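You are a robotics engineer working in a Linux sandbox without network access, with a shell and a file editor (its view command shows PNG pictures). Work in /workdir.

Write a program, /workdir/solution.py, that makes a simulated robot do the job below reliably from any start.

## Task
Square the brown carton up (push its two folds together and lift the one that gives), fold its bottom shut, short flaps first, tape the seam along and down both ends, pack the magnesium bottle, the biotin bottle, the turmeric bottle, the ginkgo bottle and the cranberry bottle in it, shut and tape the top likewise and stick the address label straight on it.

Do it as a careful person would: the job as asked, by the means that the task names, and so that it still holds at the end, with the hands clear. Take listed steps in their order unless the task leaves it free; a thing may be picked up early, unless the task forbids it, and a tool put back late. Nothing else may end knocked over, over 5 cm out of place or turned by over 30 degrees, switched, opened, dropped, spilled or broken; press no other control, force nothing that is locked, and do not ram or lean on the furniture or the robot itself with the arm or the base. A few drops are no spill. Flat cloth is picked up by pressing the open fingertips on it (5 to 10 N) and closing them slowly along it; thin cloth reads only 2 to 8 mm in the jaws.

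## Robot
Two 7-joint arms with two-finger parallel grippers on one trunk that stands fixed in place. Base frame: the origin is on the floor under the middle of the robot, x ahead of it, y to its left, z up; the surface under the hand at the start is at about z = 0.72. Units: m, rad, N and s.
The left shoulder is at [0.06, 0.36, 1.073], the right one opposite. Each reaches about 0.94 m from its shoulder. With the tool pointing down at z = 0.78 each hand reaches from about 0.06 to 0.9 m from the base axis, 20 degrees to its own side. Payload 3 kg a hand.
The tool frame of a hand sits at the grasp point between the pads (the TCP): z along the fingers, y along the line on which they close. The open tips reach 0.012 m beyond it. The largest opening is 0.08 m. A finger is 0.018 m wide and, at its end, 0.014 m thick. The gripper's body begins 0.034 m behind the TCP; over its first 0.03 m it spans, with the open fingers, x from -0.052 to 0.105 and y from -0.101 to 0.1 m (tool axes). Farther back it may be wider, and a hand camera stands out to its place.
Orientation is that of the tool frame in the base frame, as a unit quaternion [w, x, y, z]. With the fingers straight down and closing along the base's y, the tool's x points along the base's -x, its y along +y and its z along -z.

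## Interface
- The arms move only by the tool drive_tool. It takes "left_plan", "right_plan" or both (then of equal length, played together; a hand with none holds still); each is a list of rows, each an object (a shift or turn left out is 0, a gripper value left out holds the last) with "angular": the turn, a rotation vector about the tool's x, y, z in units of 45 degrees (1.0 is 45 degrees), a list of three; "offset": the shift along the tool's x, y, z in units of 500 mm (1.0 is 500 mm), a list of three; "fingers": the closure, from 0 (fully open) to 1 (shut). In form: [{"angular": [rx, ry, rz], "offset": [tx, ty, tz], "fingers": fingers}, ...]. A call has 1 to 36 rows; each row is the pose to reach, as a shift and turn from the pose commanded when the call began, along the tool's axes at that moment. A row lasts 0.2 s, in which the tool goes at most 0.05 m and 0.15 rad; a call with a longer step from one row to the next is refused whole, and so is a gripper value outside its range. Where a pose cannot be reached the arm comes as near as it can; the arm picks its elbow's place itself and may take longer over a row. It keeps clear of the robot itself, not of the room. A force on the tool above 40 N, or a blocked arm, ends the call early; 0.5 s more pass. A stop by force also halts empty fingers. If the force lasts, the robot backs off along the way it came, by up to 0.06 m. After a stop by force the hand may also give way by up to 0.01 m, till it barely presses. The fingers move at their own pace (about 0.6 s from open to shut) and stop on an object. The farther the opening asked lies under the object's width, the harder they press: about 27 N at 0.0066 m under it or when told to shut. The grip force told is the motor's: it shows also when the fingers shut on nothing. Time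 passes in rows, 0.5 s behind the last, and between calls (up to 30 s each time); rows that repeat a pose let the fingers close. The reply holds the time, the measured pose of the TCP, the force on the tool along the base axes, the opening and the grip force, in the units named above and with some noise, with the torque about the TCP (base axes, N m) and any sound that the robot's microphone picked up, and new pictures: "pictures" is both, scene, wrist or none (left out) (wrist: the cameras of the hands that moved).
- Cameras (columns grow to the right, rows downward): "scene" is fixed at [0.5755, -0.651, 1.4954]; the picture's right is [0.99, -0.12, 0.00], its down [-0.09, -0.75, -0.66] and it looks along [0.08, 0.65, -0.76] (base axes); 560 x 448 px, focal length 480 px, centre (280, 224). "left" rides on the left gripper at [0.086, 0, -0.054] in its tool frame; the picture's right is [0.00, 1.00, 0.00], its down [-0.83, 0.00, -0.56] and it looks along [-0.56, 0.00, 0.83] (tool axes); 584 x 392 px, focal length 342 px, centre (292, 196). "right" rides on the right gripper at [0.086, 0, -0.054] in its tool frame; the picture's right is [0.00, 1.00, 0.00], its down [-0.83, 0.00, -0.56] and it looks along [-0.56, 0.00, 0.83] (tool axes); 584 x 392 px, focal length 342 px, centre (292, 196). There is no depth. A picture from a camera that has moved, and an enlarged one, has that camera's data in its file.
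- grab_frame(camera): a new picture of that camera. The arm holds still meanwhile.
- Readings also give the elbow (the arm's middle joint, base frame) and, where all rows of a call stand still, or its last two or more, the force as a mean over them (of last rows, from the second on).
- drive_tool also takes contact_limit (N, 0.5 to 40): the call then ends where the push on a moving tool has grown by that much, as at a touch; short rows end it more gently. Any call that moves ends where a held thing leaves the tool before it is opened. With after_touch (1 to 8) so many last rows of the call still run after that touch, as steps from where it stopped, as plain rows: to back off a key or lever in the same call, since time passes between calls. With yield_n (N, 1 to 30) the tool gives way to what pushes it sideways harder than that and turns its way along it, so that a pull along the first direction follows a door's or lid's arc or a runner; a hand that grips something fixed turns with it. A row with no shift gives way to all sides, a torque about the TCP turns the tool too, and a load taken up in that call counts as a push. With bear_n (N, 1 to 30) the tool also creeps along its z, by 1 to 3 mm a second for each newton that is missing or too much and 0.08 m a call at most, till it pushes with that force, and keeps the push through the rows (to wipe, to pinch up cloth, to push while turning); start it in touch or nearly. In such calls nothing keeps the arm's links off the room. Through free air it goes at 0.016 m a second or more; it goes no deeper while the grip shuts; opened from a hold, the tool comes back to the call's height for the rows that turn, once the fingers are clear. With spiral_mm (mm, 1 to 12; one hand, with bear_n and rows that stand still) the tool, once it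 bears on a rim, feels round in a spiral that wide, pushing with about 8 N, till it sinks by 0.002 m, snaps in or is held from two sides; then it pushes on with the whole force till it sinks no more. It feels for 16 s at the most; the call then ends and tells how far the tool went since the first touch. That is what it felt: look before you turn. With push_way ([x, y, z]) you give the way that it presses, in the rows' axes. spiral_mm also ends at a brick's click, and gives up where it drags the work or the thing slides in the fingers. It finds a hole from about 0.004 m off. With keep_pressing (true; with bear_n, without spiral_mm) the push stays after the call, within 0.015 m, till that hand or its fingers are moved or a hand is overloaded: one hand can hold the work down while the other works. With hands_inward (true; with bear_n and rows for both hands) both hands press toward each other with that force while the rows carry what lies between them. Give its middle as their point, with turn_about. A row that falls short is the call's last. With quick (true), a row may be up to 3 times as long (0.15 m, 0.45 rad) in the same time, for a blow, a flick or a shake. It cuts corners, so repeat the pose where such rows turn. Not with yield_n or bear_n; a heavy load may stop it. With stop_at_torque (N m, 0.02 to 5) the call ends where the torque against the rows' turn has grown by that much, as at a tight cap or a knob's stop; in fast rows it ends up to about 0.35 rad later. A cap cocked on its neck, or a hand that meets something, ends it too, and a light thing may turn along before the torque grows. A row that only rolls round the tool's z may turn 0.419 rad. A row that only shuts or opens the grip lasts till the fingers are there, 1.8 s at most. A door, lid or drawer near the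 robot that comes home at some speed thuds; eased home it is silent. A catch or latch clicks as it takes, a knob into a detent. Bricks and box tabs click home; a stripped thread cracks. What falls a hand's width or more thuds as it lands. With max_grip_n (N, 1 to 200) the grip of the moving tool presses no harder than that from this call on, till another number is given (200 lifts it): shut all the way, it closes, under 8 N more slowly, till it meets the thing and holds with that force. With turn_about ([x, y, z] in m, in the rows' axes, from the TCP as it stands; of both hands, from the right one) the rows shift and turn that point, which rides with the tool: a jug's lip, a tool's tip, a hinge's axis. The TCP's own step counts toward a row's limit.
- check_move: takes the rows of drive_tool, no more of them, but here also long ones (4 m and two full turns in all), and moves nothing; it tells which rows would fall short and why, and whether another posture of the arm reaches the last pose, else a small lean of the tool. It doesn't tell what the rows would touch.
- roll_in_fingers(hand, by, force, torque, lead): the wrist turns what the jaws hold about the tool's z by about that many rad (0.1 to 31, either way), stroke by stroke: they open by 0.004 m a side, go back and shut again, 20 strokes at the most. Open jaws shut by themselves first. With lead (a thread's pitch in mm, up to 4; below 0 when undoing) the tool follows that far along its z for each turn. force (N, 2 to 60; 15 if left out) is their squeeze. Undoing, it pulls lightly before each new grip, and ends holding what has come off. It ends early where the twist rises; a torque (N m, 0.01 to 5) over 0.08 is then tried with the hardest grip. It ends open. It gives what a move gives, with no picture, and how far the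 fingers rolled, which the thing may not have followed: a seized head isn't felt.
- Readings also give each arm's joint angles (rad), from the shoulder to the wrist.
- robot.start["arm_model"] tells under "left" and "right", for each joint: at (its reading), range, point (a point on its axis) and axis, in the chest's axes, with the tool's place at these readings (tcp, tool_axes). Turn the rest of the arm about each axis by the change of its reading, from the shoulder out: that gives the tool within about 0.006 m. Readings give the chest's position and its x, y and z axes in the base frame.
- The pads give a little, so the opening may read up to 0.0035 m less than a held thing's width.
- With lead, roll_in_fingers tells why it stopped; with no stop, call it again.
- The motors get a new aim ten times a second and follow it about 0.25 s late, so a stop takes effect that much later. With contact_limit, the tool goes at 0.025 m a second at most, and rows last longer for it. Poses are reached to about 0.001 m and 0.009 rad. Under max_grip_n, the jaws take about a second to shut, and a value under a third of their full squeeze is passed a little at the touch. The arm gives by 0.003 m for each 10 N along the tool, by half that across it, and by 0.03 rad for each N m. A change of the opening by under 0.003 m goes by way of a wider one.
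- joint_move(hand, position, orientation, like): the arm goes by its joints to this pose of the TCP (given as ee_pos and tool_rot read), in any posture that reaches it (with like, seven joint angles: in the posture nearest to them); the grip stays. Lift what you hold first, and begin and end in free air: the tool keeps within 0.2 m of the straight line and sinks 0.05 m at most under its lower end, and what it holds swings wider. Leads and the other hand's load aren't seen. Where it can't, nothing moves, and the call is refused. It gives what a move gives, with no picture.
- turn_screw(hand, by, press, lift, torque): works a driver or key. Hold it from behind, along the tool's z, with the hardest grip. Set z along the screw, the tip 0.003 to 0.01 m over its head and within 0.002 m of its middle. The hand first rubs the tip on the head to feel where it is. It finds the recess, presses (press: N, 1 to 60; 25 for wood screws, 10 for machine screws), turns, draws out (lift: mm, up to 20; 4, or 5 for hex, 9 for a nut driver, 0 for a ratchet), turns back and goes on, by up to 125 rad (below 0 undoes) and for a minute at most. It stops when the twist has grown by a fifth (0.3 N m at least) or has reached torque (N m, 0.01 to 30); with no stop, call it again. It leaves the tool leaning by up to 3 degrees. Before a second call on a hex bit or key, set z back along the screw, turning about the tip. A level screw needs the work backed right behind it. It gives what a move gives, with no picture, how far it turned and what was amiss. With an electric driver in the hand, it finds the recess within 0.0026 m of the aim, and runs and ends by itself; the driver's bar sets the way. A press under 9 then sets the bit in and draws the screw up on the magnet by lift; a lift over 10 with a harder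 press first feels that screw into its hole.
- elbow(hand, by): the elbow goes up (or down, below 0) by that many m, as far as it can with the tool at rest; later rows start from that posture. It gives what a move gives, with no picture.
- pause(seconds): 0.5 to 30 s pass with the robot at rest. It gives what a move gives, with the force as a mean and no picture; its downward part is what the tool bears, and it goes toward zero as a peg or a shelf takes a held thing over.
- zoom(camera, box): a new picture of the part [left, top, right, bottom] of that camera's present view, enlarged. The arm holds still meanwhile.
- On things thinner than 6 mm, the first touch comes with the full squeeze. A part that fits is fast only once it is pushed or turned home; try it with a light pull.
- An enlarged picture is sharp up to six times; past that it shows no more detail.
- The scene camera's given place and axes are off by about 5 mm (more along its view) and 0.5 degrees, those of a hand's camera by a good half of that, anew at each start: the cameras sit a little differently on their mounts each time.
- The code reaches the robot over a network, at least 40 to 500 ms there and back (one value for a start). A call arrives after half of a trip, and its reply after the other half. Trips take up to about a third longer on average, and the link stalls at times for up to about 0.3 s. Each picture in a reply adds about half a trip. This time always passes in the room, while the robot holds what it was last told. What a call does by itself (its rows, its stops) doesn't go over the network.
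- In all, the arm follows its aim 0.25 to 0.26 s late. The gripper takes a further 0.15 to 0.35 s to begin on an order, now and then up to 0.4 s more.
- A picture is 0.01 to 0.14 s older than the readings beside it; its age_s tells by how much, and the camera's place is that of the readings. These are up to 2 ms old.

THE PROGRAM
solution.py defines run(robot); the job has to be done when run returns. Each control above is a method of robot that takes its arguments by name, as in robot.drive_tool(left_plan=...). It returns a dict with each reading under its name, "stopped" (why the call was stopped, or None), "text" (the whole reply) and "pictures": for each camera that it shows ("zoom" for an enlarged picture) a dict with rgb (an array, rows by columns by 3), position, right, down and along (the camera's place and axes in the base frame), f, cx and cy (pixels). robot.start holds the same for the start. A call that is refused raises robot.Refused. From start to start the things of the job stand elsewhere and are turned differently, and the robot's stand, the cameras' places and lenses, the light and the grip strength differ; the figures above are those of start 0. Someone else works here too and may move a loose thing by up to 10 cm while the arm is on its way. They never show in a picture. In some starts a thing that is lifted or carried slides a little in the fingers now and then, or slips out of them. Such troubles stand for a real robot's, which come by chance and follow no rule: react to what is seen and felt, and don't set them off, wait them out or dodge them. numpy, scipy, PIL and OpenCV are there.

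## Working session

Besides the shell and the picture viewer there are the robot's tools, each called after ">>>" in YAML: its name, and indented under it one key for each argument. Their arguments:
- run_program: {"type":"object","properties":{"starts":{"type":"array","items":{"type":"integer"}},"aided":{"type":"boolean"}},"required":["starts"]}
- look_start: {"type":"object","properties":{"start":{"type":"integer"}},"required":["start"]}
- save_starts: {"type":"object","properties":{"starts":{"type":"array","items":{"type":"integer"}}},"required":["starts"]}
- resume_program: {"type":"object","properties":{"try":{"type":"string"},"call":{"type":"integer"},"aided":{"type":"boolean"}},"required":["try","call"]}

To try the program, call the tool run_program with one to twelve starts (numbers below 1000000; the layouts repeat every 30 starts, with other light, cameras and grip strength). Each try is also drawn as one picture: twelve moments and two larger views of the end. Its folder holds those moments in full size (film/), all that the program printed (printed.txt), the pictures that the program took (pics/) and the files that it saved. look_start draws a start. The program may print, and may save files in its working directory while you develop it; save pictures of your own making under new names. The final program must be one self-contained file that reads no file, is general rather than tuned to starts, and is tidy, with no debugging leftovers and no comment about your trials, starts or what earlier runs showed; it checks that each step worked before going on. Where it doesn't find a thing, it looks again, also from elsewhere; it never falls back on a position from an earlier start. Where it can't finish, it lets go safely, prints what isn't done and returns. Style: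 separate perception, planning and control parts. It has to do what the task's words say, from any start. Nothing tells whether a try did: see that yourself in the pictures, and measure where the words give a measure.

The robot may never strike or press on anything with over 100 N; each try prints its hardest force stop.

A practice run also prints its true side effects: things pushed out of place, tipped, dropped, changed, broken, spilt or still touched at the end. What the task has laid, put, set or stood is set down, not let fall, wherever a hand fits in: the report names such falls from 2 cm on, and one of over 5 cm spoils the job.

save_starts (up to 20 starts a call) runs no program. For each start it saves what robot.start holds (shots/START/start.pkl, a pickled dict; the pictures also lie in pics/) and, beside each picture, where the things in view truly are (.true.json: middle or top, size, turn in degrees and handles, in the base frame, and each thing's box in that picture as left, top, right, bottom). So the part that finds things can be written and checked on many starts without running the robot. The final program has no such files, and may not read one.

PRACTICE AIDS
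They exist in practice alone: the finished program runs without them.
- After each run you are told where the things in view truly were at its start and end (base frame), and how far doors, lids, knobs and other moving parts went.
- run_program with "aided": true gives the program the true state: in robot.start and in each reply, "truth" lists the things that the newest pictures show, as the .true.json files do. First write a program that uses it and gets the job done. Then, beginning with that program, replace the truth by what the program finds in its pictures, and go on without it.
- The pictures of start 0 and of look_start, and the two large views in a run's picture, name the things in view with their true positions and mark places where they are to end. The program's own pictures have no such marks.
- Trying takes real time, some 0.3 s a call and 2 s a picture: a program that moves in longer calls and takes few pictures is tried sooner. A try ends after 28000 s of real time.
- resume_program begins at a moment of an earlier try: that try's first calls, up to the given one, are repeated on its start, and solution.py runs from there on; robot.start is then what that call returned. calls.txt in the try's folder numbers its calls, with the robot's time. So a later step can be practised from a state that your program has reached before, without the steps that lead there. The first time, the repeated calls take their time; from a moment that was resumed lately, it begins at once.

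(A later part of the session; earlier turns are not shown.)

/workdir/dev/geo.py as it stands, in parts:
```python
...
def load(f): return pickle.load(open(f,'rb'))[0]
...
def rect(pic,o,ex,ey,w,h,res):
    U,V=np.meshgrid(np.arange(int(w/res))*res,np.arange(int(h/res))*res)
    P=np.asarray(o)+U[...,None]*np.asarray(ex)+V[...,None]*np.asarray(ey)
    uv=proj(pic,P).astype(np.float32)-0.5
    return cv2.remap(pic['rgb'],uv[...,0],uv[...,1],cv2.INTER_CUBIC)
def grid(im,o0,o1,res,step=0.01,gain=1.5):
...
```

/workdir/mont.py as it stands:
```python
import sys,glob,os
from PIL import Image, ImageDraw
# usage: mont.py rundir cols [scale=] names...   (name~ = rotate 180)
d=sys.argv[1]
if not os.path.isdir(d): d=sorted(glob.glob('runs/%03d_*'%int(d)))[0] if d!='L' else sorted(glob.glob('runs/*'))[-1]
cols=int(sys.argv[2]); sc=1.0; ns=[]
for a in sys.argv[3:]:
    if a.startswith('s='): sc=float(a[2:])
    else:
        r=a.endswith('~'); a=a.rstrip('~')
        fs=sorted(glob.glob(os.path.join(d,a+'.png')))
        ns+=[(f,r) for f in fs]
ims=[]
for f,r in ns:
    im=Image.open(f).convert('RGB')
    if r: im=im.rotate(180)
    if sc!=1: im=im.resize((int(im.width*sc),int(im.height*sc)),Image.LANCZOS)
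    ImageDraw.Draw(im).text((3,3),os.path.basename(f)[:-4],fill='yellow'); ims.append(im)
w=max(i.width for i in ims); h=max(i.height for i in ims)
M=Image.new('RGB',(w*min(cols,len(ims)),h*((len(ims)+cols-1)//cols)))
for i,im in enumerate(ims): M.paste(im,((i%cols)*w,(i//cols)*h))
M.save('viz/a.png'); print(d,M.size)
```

View /workdir/viz/a.png

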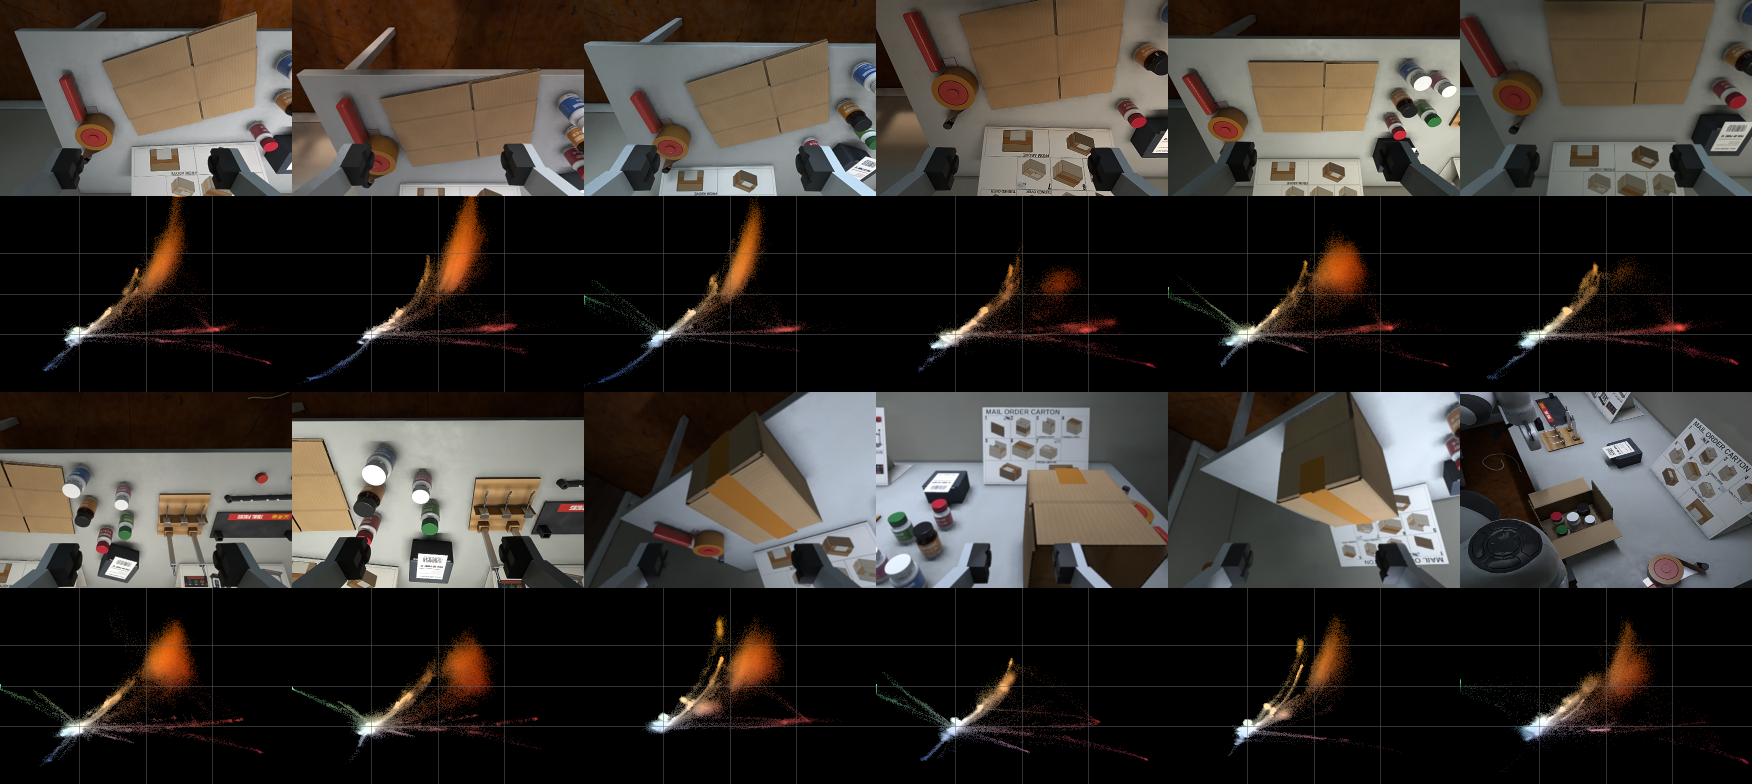

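```bash
cd /workdir; python3 - <<'E'
import pickle,json
for t in json.load(open('shots/18/pics/000_scene.true.json'))['things']:
    if 'carton' in t['name']: print({k:v for k,v in t.items() if k in('name','centre','size','top','foot_top_z','now')})
for f in ('runs/047_start18/s2.pkl','runs/046_start18/s0.pkl'):
  print(f)
  for t in pickle.load(open(f,'rb'))[1]:
    if 'carton' in t['name']: print({k:v for k,v in t.items() if k in('name','centre','size','top','foot_top_z','now')})
E
python3 - <<'E'
import sys,pickle; sys.path.insert(0,'/workdir/dev')
from geo import *
out=[]
for n in (1,22):
    pic=pickle.load(open('/workdir/shots/%d/start.pkl'%n,'rb'))['pictures']['right']
    c=(0.726,-0.408,11) if n==1 else (0.779,-0.428,10); t=np.radians(c[2]); u=np.array([np.cos(t),np.sin(t),0]); v=np.array([np.sin(t),-np.cos(t),0])
    for z in (0.765,0.776):
        im=rect(pic,np.array([c[0],c[1],z])-0.18*u-0.09*v,u,v,0.36,0.18,0.0005); out.append(grid(im,-0.18,-0.09,0.0005,gain=1.3))
Image.fromarray(np.vstack([np.hstack(out[:2]),np.hstack(out[2:])])).save('/workdir/viz/a.png')
E
```

```text
{'name': 'brown carton', 'centre': [0.735, -0.06, 0.722], 'size': [0.21, 0.111, 0.004], 'foot_top_z': [0.72, 0.723]}
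{'name': 'brown carton inside', 'top': [0.685, -0.06, 0.798], 'size': [0.198, 0.138]}
{'name': 'brown carton back bottom flap', 'centre': [0.641, -0.21, 0.731], 'now': 0.0}
{'name': 'brown carton front bottom flap', 'centre': [0.641, -0.06, 0.722], 'now': 0.0}
{'name': 'brown carton left bottom flap', 'centre': [0.645, -0.03, 0.728], 'now': 0.0}
{'name': 'brown carton back wall', 'centre': [0.735, -0.21, 0.731], 'now': 178.0}
{'name': 'brown carton right wall', 'centre': [0.735, -0.24, 0.724], 'now': 2.0}
{'name': 'brown carton left wall', 'centre': [0.735, -0.03, 0.728], 'now': 2.0}
runs/047_start18/s2.pkl
{'name': 'brown carton', 'centre': [0.623, -0.04, 0.777], 'size': [0.21, 0.111, 0.004], 'foot_top_z': [0.722, 0.833]}
{'name': 'brown carton inside', 'top': [0.625, -0.116, 0.728], 'size': [0.198, 0.138]}
{'name': 'brown carton front top flap', 'centre': [0.622, -0.001, 0.832], 'now': -91.7}
{'name': 'brown carton left top flap', 'centre': [0.521, -0.119, 0.867], 'now': 0.0}
{'name': 'brown carton right top flap', 'centre': [0.735, -0.114, 0.867], 'now': -0.0}
{'name': 'brown carton back top flap', 'centre': [0.634, -0.231, 0.832], 'now': -91.5}
{'name': 'brown carton left wall', 'centre': [0.521, -0.119, 0.777], 'now': 87.7}
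{'name': 'brown carton front bottom flap', 'centre': [0.624, -0.078, 0.722], 'now': 90.0}
{'name': 'brown carton right wall', 'centre': [0.735, -0.114, 0.777], 'now': 87.7}
runs/046_start18/s0.pkl
{'name': 'brown carton', 'centre': [0.627, -0.047, 0.777], 'size': [0.21, 0.111, 0.004], 'foot_top_z': [0.722, 0.833]}
{'name': 'brown carton inside', 'top': [0.627, -0.124, 0.728], 'size': [0.198, 0.138]}
{'name': 'brown carton front top flap', 'centre': [0.627, -0.047, 0.871], 'now': -0.5}
{'name': 'brown carton back top flap', 'centre': [0.633, -0.2, 0.871], 'now': 0.3}
{'name': 'brown carton left top flap', 'centre': [0.524, -0.124, 0.867], 'now': 0.0}
{'name': 'brown carton back wall', 'centre': [0.633, -0.201, 0.778], 'now': 92.3}
{'name': 'brown carton left wall', 'centre': [0.524, -0.124, 0.778], 'now': 87.7}
{'name': 'brown carton front bottom flap', 'centre': [0.627, -0.085, 0.722], 'now': 90.1}
{'name': 'brown carton left bottom flap', 'centre': [0.562, -0.123, 0.726], 'now': 89.8}
{'name': 'brown carton right bottom flap', 'centre': [0.699, -0.125, 0.726], 'now': 89.8}
```

View /workdir/viz/a.png

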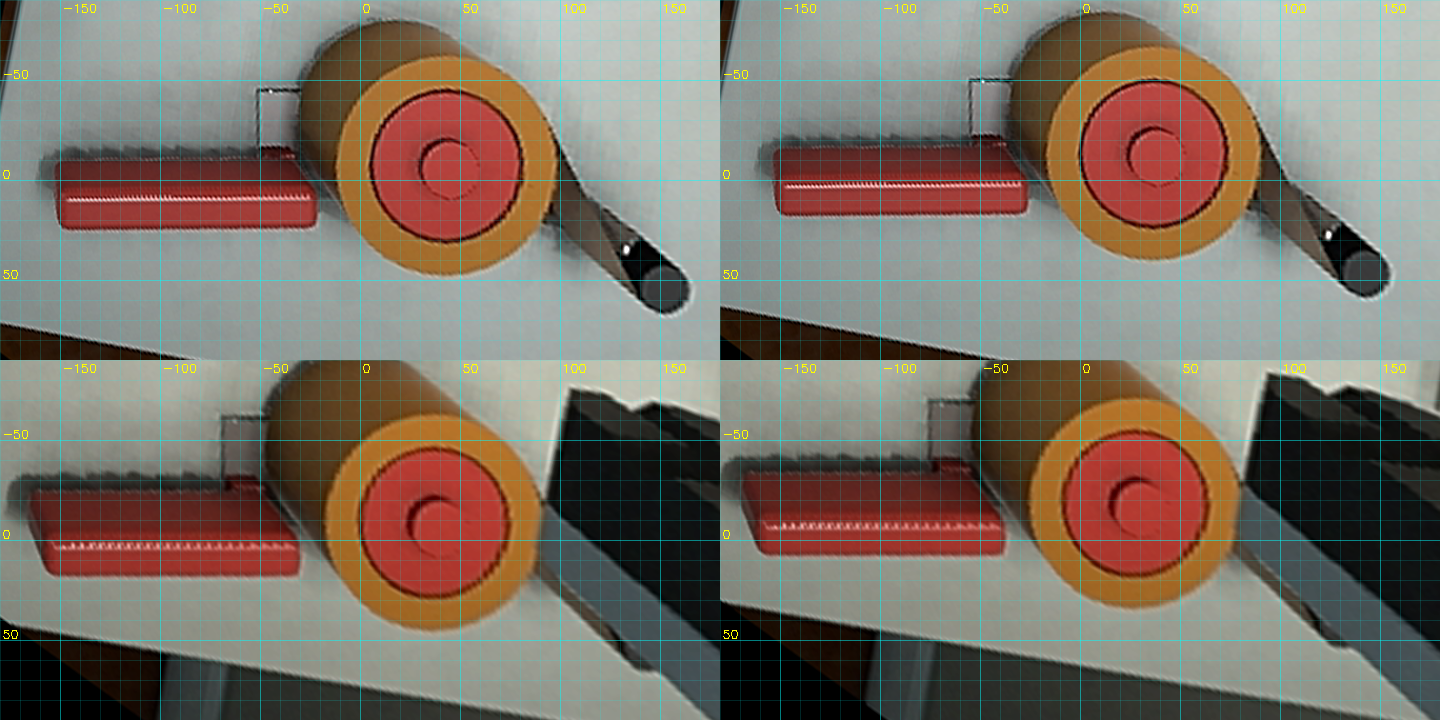

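```bash
cd /workdir; ls; ls dev; ls runs | tail -30; cat dev/lib0.py; cat show.sh; cat dev/geo.py
```

```text
dev
mont.py
pics
runs
shots
show.sh
solution.py
start0
tools_montage.py
viz
e1.py
e2.py
geo.py
kin.py
lib0.py
off.py
025_start18
026_start18
027_start18
028_start18
029_start18
030_start18
031_start18
032_start18
033_start18
034_start18
035_start18
036_start18
037_start18
038_start18
039_start18
040_start18
041_start18
042_start18
043_start18
044_start18
045_start18
046_start18
047_start18
048_start18
049_start18
050_start18
051_start18
052_start18
053_start18
054_start18
import numpy as np, time, os, pickle
from scipy.spatial.transform import Rotation as Rot
from PIL import Image
A=lambda *v: np.array(v,float)
def unit(v):
    v=np.asarray(v,float); return v/np.linalg.norm(v)
def frame(z,y):
    z=unit(z); y=np.asarray(y,float); y=unit(y-z*(y@z)); return np.column_stack([np.cross(y,z),y,z])
def framex(z,x):
    z=unit(z); x=np.asarray(x,float); x=unit(x-z*(x@z)); return np.column_stack([x,np.cross(z,x),z])
def rot(axis,deg): return Rot.from_rotvec(unit(axis)*np.radians(deg)).as_matrix()
def q2R(q): return Rot.from_quat([q[1],q[2],q[3],q[0]]).as_matrix()
def R2q(R):
    q=Rot.from_matrix(R).as_quat(); return [float(q[3]),float(q[0]),float(q[1]),float(q[2])]
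DOWN=frame([0,0,-1],[0,1,0])
X,Y,Z=np.eye(3)
class Stop(Exception): pass
def run(robot):
    try: main(Bot(robot))
    except Stop: log('STOP')
    except robot.Refused as e:
        import traceback; log('REFUSED',e,traceback.extract_tb(e.__traceback__)[1].line)
class Bot:
    def __init__(s,robot):
        s.r=robot; s.last=robot.start; s.cmd={}; s.n=0
        for h in ('left','right'): s.sync(h)
    def meas(s,h): return np.array(s.last[h+'_ee_pos']),q2R(s.last[h+'_tool_rot'])
    def sync(s,h): s.cmd[h]=s.meas(h)
    def force(s,h): return np.array(s.last[h+'_wrist_force'])
    def gap(s,h): return s.last[h+'_finger_gap']
    def rows(s,h,poses):
        p0,R0=s.cmd[h]; out=[]
        for p,R,g in poses:
            r={'offset':(R0.T@(p-p0)/0.5).tolist(),'angular':(Rot.from_matrix(R0.T@R).as_rotvec()/(np.pi/4)).tolist()}
            if g is not None: r['fingers']=float(np.clip(1-g/0.08,0,1))
            out.append(r)
        return out
    def play(s,plans,**kw):
        n=len(next(iter(plans.values())))
        for i in range(0,n,36):
            part={h:v[i:i+36] for h,v in plans.items()}
            k=dict(kw)
            if i+36<n: k.pop('pictures',None)
            s.last=s.r.drive_tool(**{h+'_plan':s.rows(h,v) for h,v in part.items()},**k)
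            for h,v in part.items():
                if s.last['stopped']: s.sync(h)
                else:
                    s.cmd[h]=(v[-1][0],v[-1][1]); p,R=s.meas(h)
                    if (h+' hand out of reach') in s.last['text'] or 'bear_n' in kw or 'yield_n' in kw:
                        s.sync(h)
                        if (h+' hand out of reach') in s.last['text']:
                            log('SHORT',h,((p-v[-1][0])*1000).round(1))
                            if np.linalg.norm(p-v[-1][0])>0.015: log([l for l in s.last['text'].split('\n') if 'reach' in l][0][:200]); raise Stop()
            extra=[l for l in s.last['text'].split('\n') if not l.startswith(('left_','right_','time_s','chest','stops so far','left joints','right joints','pictures'))]
            if extra: log('TEXT',[e[:130] for e in extra])
            if s.last['stopped']:
                break
        return s.last
    def go(s,left=None,right=None,step=0.04,turn=0.12,**kw):
        ways={h:w for h,w in (('left',left),('right',right)) if w is not None}
        ways={h:(w if isinstance(w,list) else [w]) for h,w in ways.items()}
        m=len(next(iter(ways.values())))
        cur={h:s.cmd[h] for h in ways}; plans={h:[] for h in ways}
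        for k in range(m):
            tg={}; n=1
            for h in ways:
                w=tuple(ways[h][k])+(None,None)
                p=cur[h][0] if w[0] is None else np.array(w[0],float); R=cur[h][1] if w[1] is None else w[1]
                rv=Rot.from_matrix(cur[h][1].T@R).as_rotvec()
                n=max(n,int(np.ceil(np.linalg.norm(p-cur[h][0])/step-1e-6)),int(np.ceil(np.linalg.norm(rv)/turn-1e-6)))
                tg[h]=(p,R,rv,w[2])
            for h,(p,R,rv,g) in tg.items():
                for i in range(1,n+1):
                    plans[h].append((cur[h][0]+(p-cur[h][0])*i/n,cur[h][1]@Rot.from_rotvec(rv*i/n).as_matrix(),g))
                cur[h]=(p,R)
        return s.play(plans,**kw)
    def grip(s,h,g,**kw):
        p,R=s.cmd[h]; return s.play({h:[(p,R,g)]},**kw)
    def jmove(s,h,p,R,like=None):
        kw={} if like is None else {'like':list(map(float,like))}
        s.last=s.r.joint_move(hand=h,position=list(map(float,p)),orientation=R2q(R),**kw); s.sync(h); return s.last
    def snap(s,cam,name,box=None):
        r=s.r.grab_frame(camera=cam) if box is None else s.r.zoom(camera=cam,box=list(box))
        pic=r['pictures']['zoom' if box is not None else cam]
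        Image.fromarray(pic['rgb']).save(name+'.png'); pickle.dump((pic,r.get('truth')),open(name+'.pkl','wb'))
        return r
    def rep(s,tag='',hs=('left','right')):
        for h in hs:
            p,R=s.meas(h); c=s.cmd[h]
            log(tag,h,'t=%.1f'%s.last['time_s'],p.round(4),'err',((p-c[0])*1000).round(1),round(np.degrees(Rot.from_matrix(R.T@c[1]).magnitude()),1),'F',s.force(h),'gap',s.gap(h),'q',np.round(s.last[h+'_joint angles'],2))
_log=open('log.txt','w') if os.path.basename(os.getcwd())!='workdir' else __import__('sys').stdout
def log(*a): print(*a,file=_log,flush=True)
def tr(r,tag=''):
    T={t['name']:t for t in r.get('truth') or []}
    out=[]
    for n,t in T.items():
        if 'now' in t: out.append('%s=%.0f'%(''.join(w[0] for w in n.split()[2:]),t['now']))
    c=T.get('brown carton')
    log(tag,' '.join(sorted(out)),c and (c['centre'],c['yaw'],c['tilt']))
    return T
def camframe(look,up):
    C=frame(look,np.cross(-np.asarray(up,float),look))
    Ct=frame([-0.5626,0,0.8268],[0,1,0])
    return C@Ct.T
def campose(at,target,up=(0,0,-1)):
    R=camframe(unit(np.asarray(target)-at),up); return at-R@A(0.086,0,-0.054),R
def ft(b,h,tag='',sec=1):
    b.last=b.r.pause(seconds=sec); log(tag,h,'F',b.force(h),'T',b.last[h+'_ft_torque'],'gap',b.gap(h),b.last[h+'_grasp_force'])

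S={'left':1,'right':-1}
ROLLER=A(-0.1875,-0.031,0.003)
def gunpose(Pr,s,gam):
    g=np.radians(gam); u=-Z*np.cos(g)-s*np.sin(g); v=s*np.cos(g)-Z*np.sin(g)
    R=np.column_stack([-u,-v,np.cross(u,v)]); return Pr-R@ROLLER,R
def st(b,tag):
    T={t['name']:t for t in b.last.get('truth') or []}
    out=['%s=%.0f'%(''.join(w[0] for w in n.split()[2:]),t['now']) for n,t in T.items() if 'now' in t and abs(t['now'])>0.9]
    c=T.get('brown carton inside'); k=T.get('brown carton')
    log(tag,' '.join(sorted(out)),c and (c['top'],c['yaw']),k and k['tilt'],'L',b.force('left'),'R',b.force('right'))
    return T
def RL(psi,tau):
    p,t=np.radians([psi,tau]); return framex(A(np.cos(p)*np.cos(t),-np.sin(p)*np.cos(t),-np.sin(t)),A(np.cos(p)*np.sin(t),-np.sin(p)*np.sin(t),np.cos(t)))
def interp(ws,n=10):
    out=[]
    for (p0,R0),(p1,R1) in zip(ws[:-1],ws[1:]):
        rv=Rot.from_matrix(R0.T@R1).as_rotvec()
        out+=[(p0+(p1-p0)*k,R0@Rot.from_rotvec(rv*k).as_matrix()) for k in np.linspace(0,1,n)]
    return out
def RH(h,tau): return framex(A(0,-S[h]*np.cos(np.radians(tau)),-np.sin(np.radians(tau))),Z)
def press(b,h,n,rows=5):
    p,R=b.cmd[h]; b.play({h:[(p,R,None)]*rows},bear_n=n,push_way=list(R.T@-Z),keep_pressing=True)
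up=lambda w,d:(w[0]+d,)+tuple(w[1:])
#!/bin/bash
cd /workdir; python3 mont.py L "$@"; cat $(ls -d runs/* | tail -1)/log.txt
import numpy as np, pickle, cv2
from PIL import Image
def load(f): return pickle.load(open(f,'rb'))[0]
def back(pic,u,v,z):
    d=pic['along']+pic['right']*(u-pic['cx'])/pic['f']+pic['down']*(v-pic['cy'])/pic['f']
    return pic['position']+d*(z-pic['position'][2])/d[2]
def proj(pic,P):
    d=np.asarray(P)-pic['position']; w=d@pic['along']
    return np.stack([pic['cx']+pic['f']*(d@pic['right'])/w,pic['cy']+pic['f']*(d@pic['down'])/w],-1)
def rect(pic,o,ex,ey,w,h,res):
    U,V=np.meshgrid(np.arange(int(w/res))*res,np.arange(int(h/res))*res)
    P=np.asarray(o)+U[...,None]*np.asarray(ex)+V[...,None]*np.asarray(ey)
    uv=proj(pic,P).astype(np.float32)-0.5
    return cv2.remap(pic['rgb'],uv[...,0],uv[...,1],cv2.INTER_CUBIC)
def grid(im,o0,o1,res,step=0.01,gain=1.5):
    im=np.clip(im*gain,0,255).astype(np.uint8).copy()
    for k in range(int(np.ceil(o0/step)),int((o0+im.shape[1]*res)/step)+1):
        u=int(round((k*step-o0)/res)); ov=im.copy(); cv2.line(ov,(u,0),(u,im.shape[0]),(0,255,255),1); im=cv2.addWeighted(ov,0.5 if k%5==0 else 0.15,im,0.5 if k%5==0 else 0.85,0)
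        if k%5==0: cv2.putText(im,'%d'%round(k*step*1000),(u+2,12),0,0.4,(255,255,0))
    for k in range(int(np.ceil(o1/step)),int((o1+im.shape[0]*res)/step)+1):
        u=int(round((k*step-o1)/res)); ov=im.copy(); cv2.line(ov,(0,u),(im.shape[1],u),(0,255,255),1); im=cv2.addWeighted(ov,0.5 if k%5==0 else 0.15,im,0.5 if k%5==0 else 0.85,0)
        if k%5==0: cv2.putText(im,'%d'%round(k*step*1000),(2,u-2),0,0.4,(255,255,0))
    return im
```

```bash
cd /workdir; for r in 018 020; do echo "#### $r"; tail -45 runs/${r}_*/solution.py; done; for r in 026 030 033 037; do echo "#### $r"; sed -n '/^def main/,$p' runs/${r}_*/solution.py; done
```

```text
#### 018
    Ct=frame([-0.5626,0,0.8268],[0,1,0])
    return C@Ct.T
def campose(at,target,up=(0,0,-1)):
    R=camframe(unit(np.asarray(target)-at),up); return at-R@A(0.086,0,-0.054),R
def ft(b,h,tag='',sec=1):
    b.last=b.r.pause(seconds=sec); log(tag,h,'F',b.force(h),'T',b.last[h+'_ft_torque'],'gap',b.gap(h),b.last[h+'_grasp_force'])
def run(robot):
    b=Bot(robot)
    x=0.637
    def tcp(edge,R): return edge-R@A(0.009,0,0.012)
    def settle(tg):
        for k in range(2):
            e={h:(tg[h]-b.meas(h)[0])*0.7 for h in tg}
            b.go(**{h:(b.cmd[h][0]+e[h],) for h in tg})
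    yl,yr=0.006,-0.356
    RR=lambda t: rot(X,t)@rot(Z,-90)@DOWN
    RL=lambda t: rot(X,-t)@rot(Z,90)@DOWN
    pl=tcp(A(x,yl+0.003,0.7237),RL(7)); pr=tcp(A(x,yr-0.005,0.729),RR(10))
    b.go(left=(pl+0.15*Z,RL(7),0.0),right=(pr+0.15*Z,RR(10),0.0)); b.go(left=(pl+0.02*Z,),right=(pr+0.02*Z,))
    b.go(left=(pl,),right=(pr,),step=0.005); settle({'left':pl,'right':pr})
    cl,cr=b.cmd['left'][0],b.cmd['right'][0]
    el,er=cl-pl,cr-pr
    b.snap('scene','s0')
    out=[]; d0=None
    for k in np.arange(5,26,1.5):
        b.go(left=(cl-Y*0.001*k,),right=(cr+Y*0.001*k+Z*0.02*np.clip((k-8)/3,0,1),))
        d=b.meas('left')[0][1]-b.meas('right')[0][1]; F=(b.force('left')[1]-b.force('right')[1])/2
        log('%.1f/%.0f'%(d*1000,F)); tr(b.last)
        if d0 is None and F>5: d0=d
        if d0 and d<d0-0.003 or F>27 or b.last['stopped']: break
    pm,Rm=b.meas('left'); yA=(pm+Rm@A(0.009,0,0.012))[1]
    log('yA',yA)
    for th in (20,25,30,35,40,45,50):
        t=np.radians(th); tl=np.interp(th,[20,50],[7,28]); F=np.interp(th,[20,30,50],[8,5.5,3.5])
        hl=max(0.0037,0.018*np.sin(np.radians(tl))+0.0015)
        yA-=0.002
        eL=A(x,yA-(hl-0.0037)/np.tan(t)*0.5-0.0006*F,0.72+hl)
        eR=A(x,yA-0.21-0.15*np.cos(t)+0.0006*F,0.7235+0.15*np.sin(t)+0.004)
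        b.go(left=(tcp(eL,RL(tl))+el,RL(tl)),right=(tcp(eR,RR(10))+er,),step=0.005,turn=0.03)
        log(th,b.force('left'),b.force('right')); tr(b.last)
    b.snap('scene','s1')
    b.go(left=(b.cmd['left'][0]+A(0,0.0,0.0),),right=[(tcp(A(x,yA-0.21-0.15*np.cos(t),0.7235+0.15*np.sin(t)),RR(10)),) for t in [np.radians(18)]],step=0.008)
    b.go(left=(b.cmd['left'][0]+A(0,0.005,0.2),RL(0)),right=(b.cmd['right'][0]+A(0,-0.015,0),))
    tr(b.snap('scene','s2'))
    ft(b,'left',sec=10); tr(b.last)
#### 020
def log(*a): print(*a,file=_log,flush=True)
def tr(r,tag=''):
    T={t['name']:t for t in r.get('truth') or []}
    out=[]
    for n,t in T.items():
        if 'now' in t: out.append('%s=%.0f'%(''.join(w[0] for w in n.split()[2:]),t['now']))
    c=T.get('brown carton')
    log(tag,' '.join(sorted(out)),c and (c['centre'],c['yaw'],c['tilt']))
    return T
def camframe(look,up):
    C=frame(look,np.cross(-np.asarray(up,float),look))
    Ct=frame([-0.5626,0,0.8268],[0,1,0])
    return C@Ct.T
def campose(at,target,up=(0,0,-1)):
    R=camframe(unit(np.asarray(target)-at),up); return at-R@A(0.086,0,-0.054),R
def ft(b,h,tag='',sec=1):
    b.last=b.r.pause(seconds=sec); log(tag,h,'F',b.force(h),'T',b.last[h+'_ft_torque'],'gap',b.gap(h),b.last[h+'_grasp_force'])
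def run(robot):
    b=Bot(robot)
    x=0.637; yA=-0.116+0.105; yB=yA-0.21
    def tcp(edge,R): return edge-R@A(0.009,0,0.012)
    RR=lambda t: rot(X,t)@rot(Z,-90)@DOWN
    RP=framex(X,Y)
    b.jmove('left',A(0.46,-0.10,0.80),RP,like=[1.13,1.08,0.05,1.74,-1.98,1.49,1.27])
    b.go(left=[(A(0.46,-0.15,0.722),RP,0.03),(A(0.525,-0.15,0.722),RP,0.03)])
    b.grip('left',0.0)
    def arc(th):
        t=np.radians(th); r=np.interp(th,[90,110],[0.15,0.135])
        e=A(x,yB-r*np.cos(t)-0.0034*np.sin(t),0.7235+r*np.sin(t)-0.0034*np.cos(t)-np.interp(th,[90,110],[0.015,0]))
        return (tcp(e,RR(0)),RR(0))
    b.snap('scene','s0')
    b.go(right=[arc(a) for a in np.linspace(19,125,16)],step=0.02); tr(b.last); cur=125
    for top in (131,133,135,136.5):
        b.go(right=[arc(a) for a in np.linspace(cur,top,6)],step=0.02); tr(b.last,'top'); log(b.force('left'),b.force('right'))
        b.go(right=[arc(a) for a in np.linspace(top,70,8)],step=0.02); cur=70;  tr(b.last,' rest')
    b.go(right=[(A(0.62,-0.33,0.95),),(A(0.55,-0.4,1.1),)])
    tr(b.snap('scene','s1'))
    ways=[]
    for a in np.linspace(0,90,13)[1:]:
        Rr=rot(Y,a); tip=A(np.interp(a,[0,15,90],[0.768,0.768,0.60]),-0.15,0.722-0.002*a/90)
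        ways.append((tip+Rr@A(-0.243,0,0),Rr@RP))
    for k in range(0,12,4):
        b.go(left=ways[k:k+4]); b.rep('up',['left']); tr(b.snap('scene','s2%d'%k))
    b.grip('left',0.03); tr(b.last)
    b.go(left=(b.cmd['left'][0]+0.1*Z,)); tr(b.snap('scene','s3'))
#### 026
def main(b):
    c=A(0.677,-0.1215,0.907); a=Y
    def hand(h,e,rho,tau=14):
        z=-S[h]*a; r=np.radians(rho); t=np.radians(tau)
        x=Z*np.cos(r)-e*np.sin(r); w=e*np.cos(r)+Z*np.sin(r)
        return framex(z*np.cos(t)-x*np.sin(t),x),w
    def inner(h,e,rho,g,K):
        R,w=hand(h,e,rho); return (K-R@A(-0.009,0,0.012)+(g/2+0.014)*w,R,g)
    def outer(h,e,rho,g,M):
        R,w=hand(h,e,rho); return (M-R@A(-0.009,0,0.012)-(g/2)*w,R,g)
    def shortpt(h,e,al,r=0.033,d=0.056):
        t=np.radians(al)
        return c+e*(0.0768-d)+S[h]*a*(0.1068-r*np.sin(t)+0.0034*np.cos(t))+Z*(-0.004+r*np.cos(t)+0.0034*np.sin(t))
    def st(tag): tr(b.last,tag); log('    ',b.force('left'),b.force('right'),b.gap('left'))
    e=X
    b.go(left=(A(0.58,0.15,1.1),),right=(A(0.55,-0.38,1.1),))
    for h in S:
        p,R,g=inner(h,e,30,0.08,shortpt(h,e,0))
        b.jmove(h,A(0.64,c[1]+S[h]*0.26,1.08),R,like=[0.08,0.46,0.17,1.82,1.38,1.12,0.94] if h=='left' else [-0.65,0.51,0.53,1.82,0.99,1.34,0.93])
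    b.go(**{h:[inner(h,e,30,0.08,shortpt(h,e,0)+S[h]*a*k) for k in (0.05,0.015)] for h in S}); b.rep(); tr(b.snap('scene','s0'))
    for lo,hi in ((0,30),(30,60),(60,93)):
        b.go(**{h:[inner(h,e,30,0.08,shortpt(h,e,al)) for al in np.linspace(lo,hi,4)] for h in S},step=0.006); st('short%d'%hi)
    b.snap('scene','s1')
    for lo,hi in ((0.08,0.056),(0.056,0.04),(0.04,0.024)):
        b.go(**{h:[inner(h,e,30,g,shortpt(h,e,93)) for g in np.arange(lo-0.004,hi-0.001,-0.004)] for h in S}); st('close%.3f'%hi)
    b.snap('scene','s2')
    M={}
    for h in S:
        R,w=hand(h,e,30); M[h]=b.cmd[h][0]+R@A(-0.009,0,0.012)+0.012*w
    b.go(**{h:[outer(h,e,rho,g,M[h]) for rho,g in zip(np.linspace(30,0,11)[1:],np.linspace(0.024,0.06,11)[1:])] for h in S}); st('roll')
    def longpt(h,be,r=0.036):
        t=np.radians(be); return c+a*((M[h]-c)@a)+e*(0.0768-r*np.sin(t)+0.0034*np.cos(t))+Z*(r*np.cos(t)+0.0034*np.sin(t))
    log((M['left']-c).round(4))
    b.go(**{h:[outer(h,e,0,0.06,longpt(h,be,0.028)) for be in (65,75,85,92)] for h in S},step=0.005); st('long')
    b.snap('scene','s3')
    b.go(**{h:[outer(h,e,0,0.06,longpt(h,be,0.028)) for be in (75,50,25)]+[outer(h,e,0,0.06,longpt(h,25,0.028)+S[h]*a*0.06)] for h in S},step=0.01); st('free')
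    b.snap('scene','s4')
#### 030
def main(b):
    c=A(0.677,-0.1215,0.907); a=Y; e=X
    def hand(h,e,rho,tau=14):
        z=-S[h]*a; r=np.radians(rho); t=np.radians(tau)
        x=Z*np.cos(r)-e*np.sin(r); w=e*np.cos(r)+Z*np.sin(r)
        return framex(z*np.cos(t)-x*np.sin(t),x),w
    def inner(h,e,rho,g,K):
        R,w=hand(h,e,rho); return (K-R@A(-0.009,0,0.012)+(g/2+0.014)*w,R,g)
    def K(h,e,z,d=0.056,r=0.033): return c+e*(0.0768-d)+S[h]*a*(0.1068-r)+Z*z
    def st(tag): tr(b.last,tag); log('    ',b.force('left'),b.force('right'),b.gap('left'))
    zk=-0.009
    b.go(**{h:inner(h,e,30,0.08,K(h,e,zk)) for h in S},step=0.003); st('press')
    b.go(**{h:[inner(h,e,30,g,K(h,e,zk)) for g in np.arange(0.076,0.015,-0.004)] for h in S}); st('closed')
    b.go(**{h:[inner(h,e,30,g,K(h,e,zk)) for g in np.arange(0.02,0.061,0.004)] for h in S}); st('opened')
    b.go(**{h:[inner(h,e,30,0.06,K(h,e,0.008)),inner(h,e,30,0.06,K(h,e,0.008,r=-0.04))] for h in S},step=0.01); st('free')
    T=tr(b.snap('scene','s0')); c[:2]=T['brown carton inside']['top'][:2]; yaw=T['brown carton inside']['yaw']+90; n=rot(Z,yaw)@X
    R0=rot(Z,yaw-90)@DOWN; p0=c-n*0.0785; p0[2]=0.966
    b.go(left=(A(0.62,0.12,1.08),),right=(A(0.62,-0.36,1.02),))
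    b.jmove('left',A(0.55,0.1,1.08),R0,like=[0.46,0.77,0.43,1.27,-0.32,1.17,-0.66])
    b.go(left=[(p0+0.05*Z,R0,0.03),(p0,R0)]); b.grip('left',0.0)
    c2=A(0.655,-0.12,0.907); tot=90+yaw
    b.go(left=[(c+(c2-c)*k+rot(Z,-k*tot)@(p0-c)+0.003*Z*(k<1),rot(Z,-k*tot)@R0) for k in np.linspace(0,1,8)])
    b.grip('left',0.03); b.go(left=[(b.cmd['left'][0]+0.06*Z,),(A(0.58,0.2,1.1),)])
    T=tr(b.snap('scene','s1')); c[:2]=T['brown carton inside']['top'][:2]
    def pose(h,r,a,tau=30):
        s=S[h]; t=np.radians(tau); a=np.radians(a)
        R=framex(A(0,-s*np.cos(t),-np.sin(t)),Z)
        e=c+s*Y*(0.0768-r*np.sin(a)+0.0034*np.cos(a))+Z*(r*np.cos(a)+0.0034*np.sin(a))
        return (e-R@A(-0.009,0,0.012)+s*Y*0.018*max(0,np.sin(t-a)),R,0.07)
    b.jmove('left',A(0.62,0.18,1.1),pose('left',0.06,-15)[1],like=[0.08,0.46,0.17,1.82,1.38,1.12,0.94])
    b.go(**{h:[(pose(h,0.048,-15)[0]+A(0,S[h]*0.04,0.03),pose(h,0.06,-15)[1],0.07),pose(h,0.048,-15 if h=='left' else 10)] for h in S})
    al={'left':[-15,0,12,28,45,60,75,85,95],'right':[10,28,42,52,60,68,77,86,95]}
    for k in range(1,9):
        b.go(**{h:pose(h,0.048,al[h][k]) for h in S},step=0.005); st('long%d'%k)
        if max(np.linalg.norm(b.force(h)) for h in S)>28 or b.last['stopped']: break
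    b.snap('scene','s2')
    b.go(**{h:[pose(h,0.048,k) for k in (75,55,35,15)] for h in S},step=0.01); st('free')
    b.snap('scene','s3')
#### 033
def main(b):
    T=tr(b.snap('scene','s0')); c=A(0,0,0.907); c[:2]=T['brown carton inside']['top'][:2]; a=Y; e=X
    def hand(h,e,rho,tau=14):
        z=-S[h]*a; r=np.radians(rho); t=np.radians(tau)
        x=Z*np.cos(r)-e*np.sin(r); w=e*np.cos(r)+Z*np.sin(r)
        return framex(z*np.cos(t)-x*np.sin(t),x),w
    def inner(h,e,rho,g,K):
        R,w=hand(h,e,rho); return (K-R@A(-0.009,0,0.012)+(g/2+0.014)*w,R,g)
    def K(h,e,z,d=0.078,r=0.033): return c+e*(0.0768-d)+S[h]*a*(0.1068-r)+Z*z
    zk=-0.010; d=0.092
    b.go(**{h:[inner(h,e,30,0.08,K(h,e,0.012,d,r=-0.03)),inner(h,e,30,0.08,K(h,e,0.012,d))] for h in S},step=0.02); st(b,'in')
    b.go(**{h:inner(h,e,30,0.08,K(h,e,zk,d)) for h in S},step=0.003); st(b,'press')
    path=[(30,0.076),(30,0.072),(30,0.068),(30,0.064),(30,0.060),(29,0.056),(28,0.052),(26,0.048),(24,0.044),(21,0.04),(18,0.04),(15,0.04),(12,0.04),(9,0.04),(6,0.04),(3,0.04),(0,0.04)]
    for part in (path[:6],path[6:12],path[12:]):
        b.go(**{h:[inner(h,e,r,g,K(h,e,zk,d)) for r,g in part] for h in S}); st(b,'closed')
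    b.go(**{h:[inner(h,e,r,g,K(h,e,zk,d)) for r,g in path[:2:-1]] for h in S})
    b.go(**{h:[inner(h,e,30,0.064,K(h,e,0.008,d)),inner(h,e,30,0.064,K(h,e,0.008,d,r=-0.04))] for h in S},step=0.01); T=st(b,'free')
    c[:2]=T['brown carton inside']['top'][:2]; yaw=T['brown carton inside']['yaw']+90; n=rot(Z,yaw)@X
    R0=rot(Z,yaw-90)@DOWN; p0=c-n*0.0785; p0[2]=0.966
    b.go(left=(A(0.62,0.12,1.08),),right=(A(0.62,-0.36,1.02),))
    b.jmove('left',A(0.55,0.1,1.08),R0,like=[0.46,0.77,0.43,1.27,-0.32,1.17,-0.66])
    b.go(left=[(p0+0.05*Z,R0,0.03),(p0,R0)]); b.grip('left',0.0)
    c2=A(0.655,-0.12,0.907); tot=90+yaw
    b.go(left=[(c+(c2-c)*k+rot(Z,-k*tot)@(p0-c)+0.003*Z*(k<1),rot(Z,-k*tot)@R0) for k in np.linspace(0,1,8)])
    b.grip('left',0.03); b.go(left=[(b.cmd['left'][0]+0.06*Z,),(A(0.58,0.2,1.1),)])
    T=tr(b.snap('scene','s1')); c[:2]=T['brown carton inside']['top'][:2]
    def pose(h,r,a,tau=30):
        s=S[h]; t=np.radians(tau); a=np.radians(a)
        R=framex(A(0,-s*np.cos(t),-np.sin(t)),Z)
        e=c+s*Y*(0.0768-r*np.sin(a)+0.0034*np.cos(a))+Z*(r*np.cos(a)+0.0034*np.sin(a))
        return (e-R@A(-0.009,0,0.012)+s*Y*0.018*max(0,np.sin(t-a)),R,0.07)
    b.jmove('left',A(0.62,0.18,1.1),pose('left',0.06,-15)[1],like=[0.08,0.46,0.17,1.82,1.38,1.12,0.94])
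    b.go(**{h:[(pose(h,0.048,-15)[0]+A(0,S[h]*0.04,0.03),pose(h,0.06,-15)[1],0.07),pose(h,0.048,-15 if h=='left' else 20)] for h in S})
    al={'left':[-15,0,5,5,0,30,60,80,95],'right':[20,45,62,80,97,97,97,97,95]}
    for k in range(1,9):
        b.go(**{h:pose(h,0.048,al[h][k]) for h in S},step=0.005); st(b,'long%d'%k)
        if max(np.linalg.norm(b.force(h)) for h in S)>28 or b.last['stopped']: return
    b.go(**{h:[pose(h,0.048,k) for k in (75,55,35,15)] for h in S},step=0.01); T=st(b,'free')
    c[:2]=T['brown carton inside']['top'][:2]
    b.go(left=(A(0.6,0.15,1.08),),right=(A(0.62,-0.36,1.05),))
    R=rot(Y,-40)@DOWN
    tip=lambda z:(c+A(-0.02,0,z)-R@A(0.009,0,0.012),R,0.08)
    b.jmove('left',A(0.55,0.05,1.08),R,like=[0.5,0.5,0.2,1.7,-0.5,0.8,0.5])
    b.go(left=[tip(0.09),tip(0.06)]); b.rep('',['left'])
    for z in (0.04,0.025,0.012,0.003,-0.002,-0.005):
        b.go(left=tip(z),step=0.006); st(b,'z%.3f'%z)
    b.snap('scene','s2')
#### 037
def main(b):
    T=st(b,'s'); c=A(0,0,0.907); c[:2]=T['brown carton inside']['top'][:2]
    b.go(**{h:(b.cmd[h][0]+A(0,S[h]*0.03,0.06),) for h in S})
    b.go(right=(A(0.62,-0.36,1.05),))
    R=RL(180,110)
    tip=lambda z:(c+A(-0.04,0,z)-R@A(0.009,0,0.012),R,0.08)
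    b.go(left=[(A(0.6,-0.04,1.02),RL(120,60)),tip(0.09),tip(0.06)]); b.rep('',['left'])
    b.go(left=tip(-0.004),step=0.006); st(b,'held')
    p,R=b.cmd['left']
    b.play({'left':[(p,R,None)]*5},bear_n=14,push_way=list(R.T@-Z),keep_pressing=True); st(b,'hold')
    Rg=rot(Z,10)@DOWN; g=A(0.779,-0.428,0.749)+rot(Z,10)@A(-0.045,-0.017,0.003)
    b.jmove('right',A(0.66,-0.42,1.0),Rg,like=[0,0.6,0,1.6,0,1.0,0]); b.rep('',['right'])
    b.go(right=[(g+A(0,0,0.1),Rg,0.05),(g+A(0,0,0.02),Rg,0.05)])
    b.go(right=(g,),step=0.01)
    b.grip('right',0.0)
    b.go(right=[(g+0.05*Z,),(A(0.68,-0.45,1.1),),(A(0.70,-0.40,1.14),rot(Z,-90)@DOWN),(A(0.79,-0.28,1.17),gunpose(Z,-X,0)[1])]); b.rep('up',['right'])
    T=st(b,'s'); y=c[1]
    b.go(right=[gunpose(A(0.79,y,0.97),-X,0),gunpose(A(0.79,y,0.86),-X,0)]); b.rep('pre',['right']); ft(b,'right','free')
    b.snap('scene','s0')
    b.go(right=gunpose(A(0.765,y,0.86),-X,0),contact_limit=2.5,step=0.003); ft(b,'right','touch')
    p,R=b.cmd['right']; log('roller',p+R@ROLLER); st(b,'touch')
```

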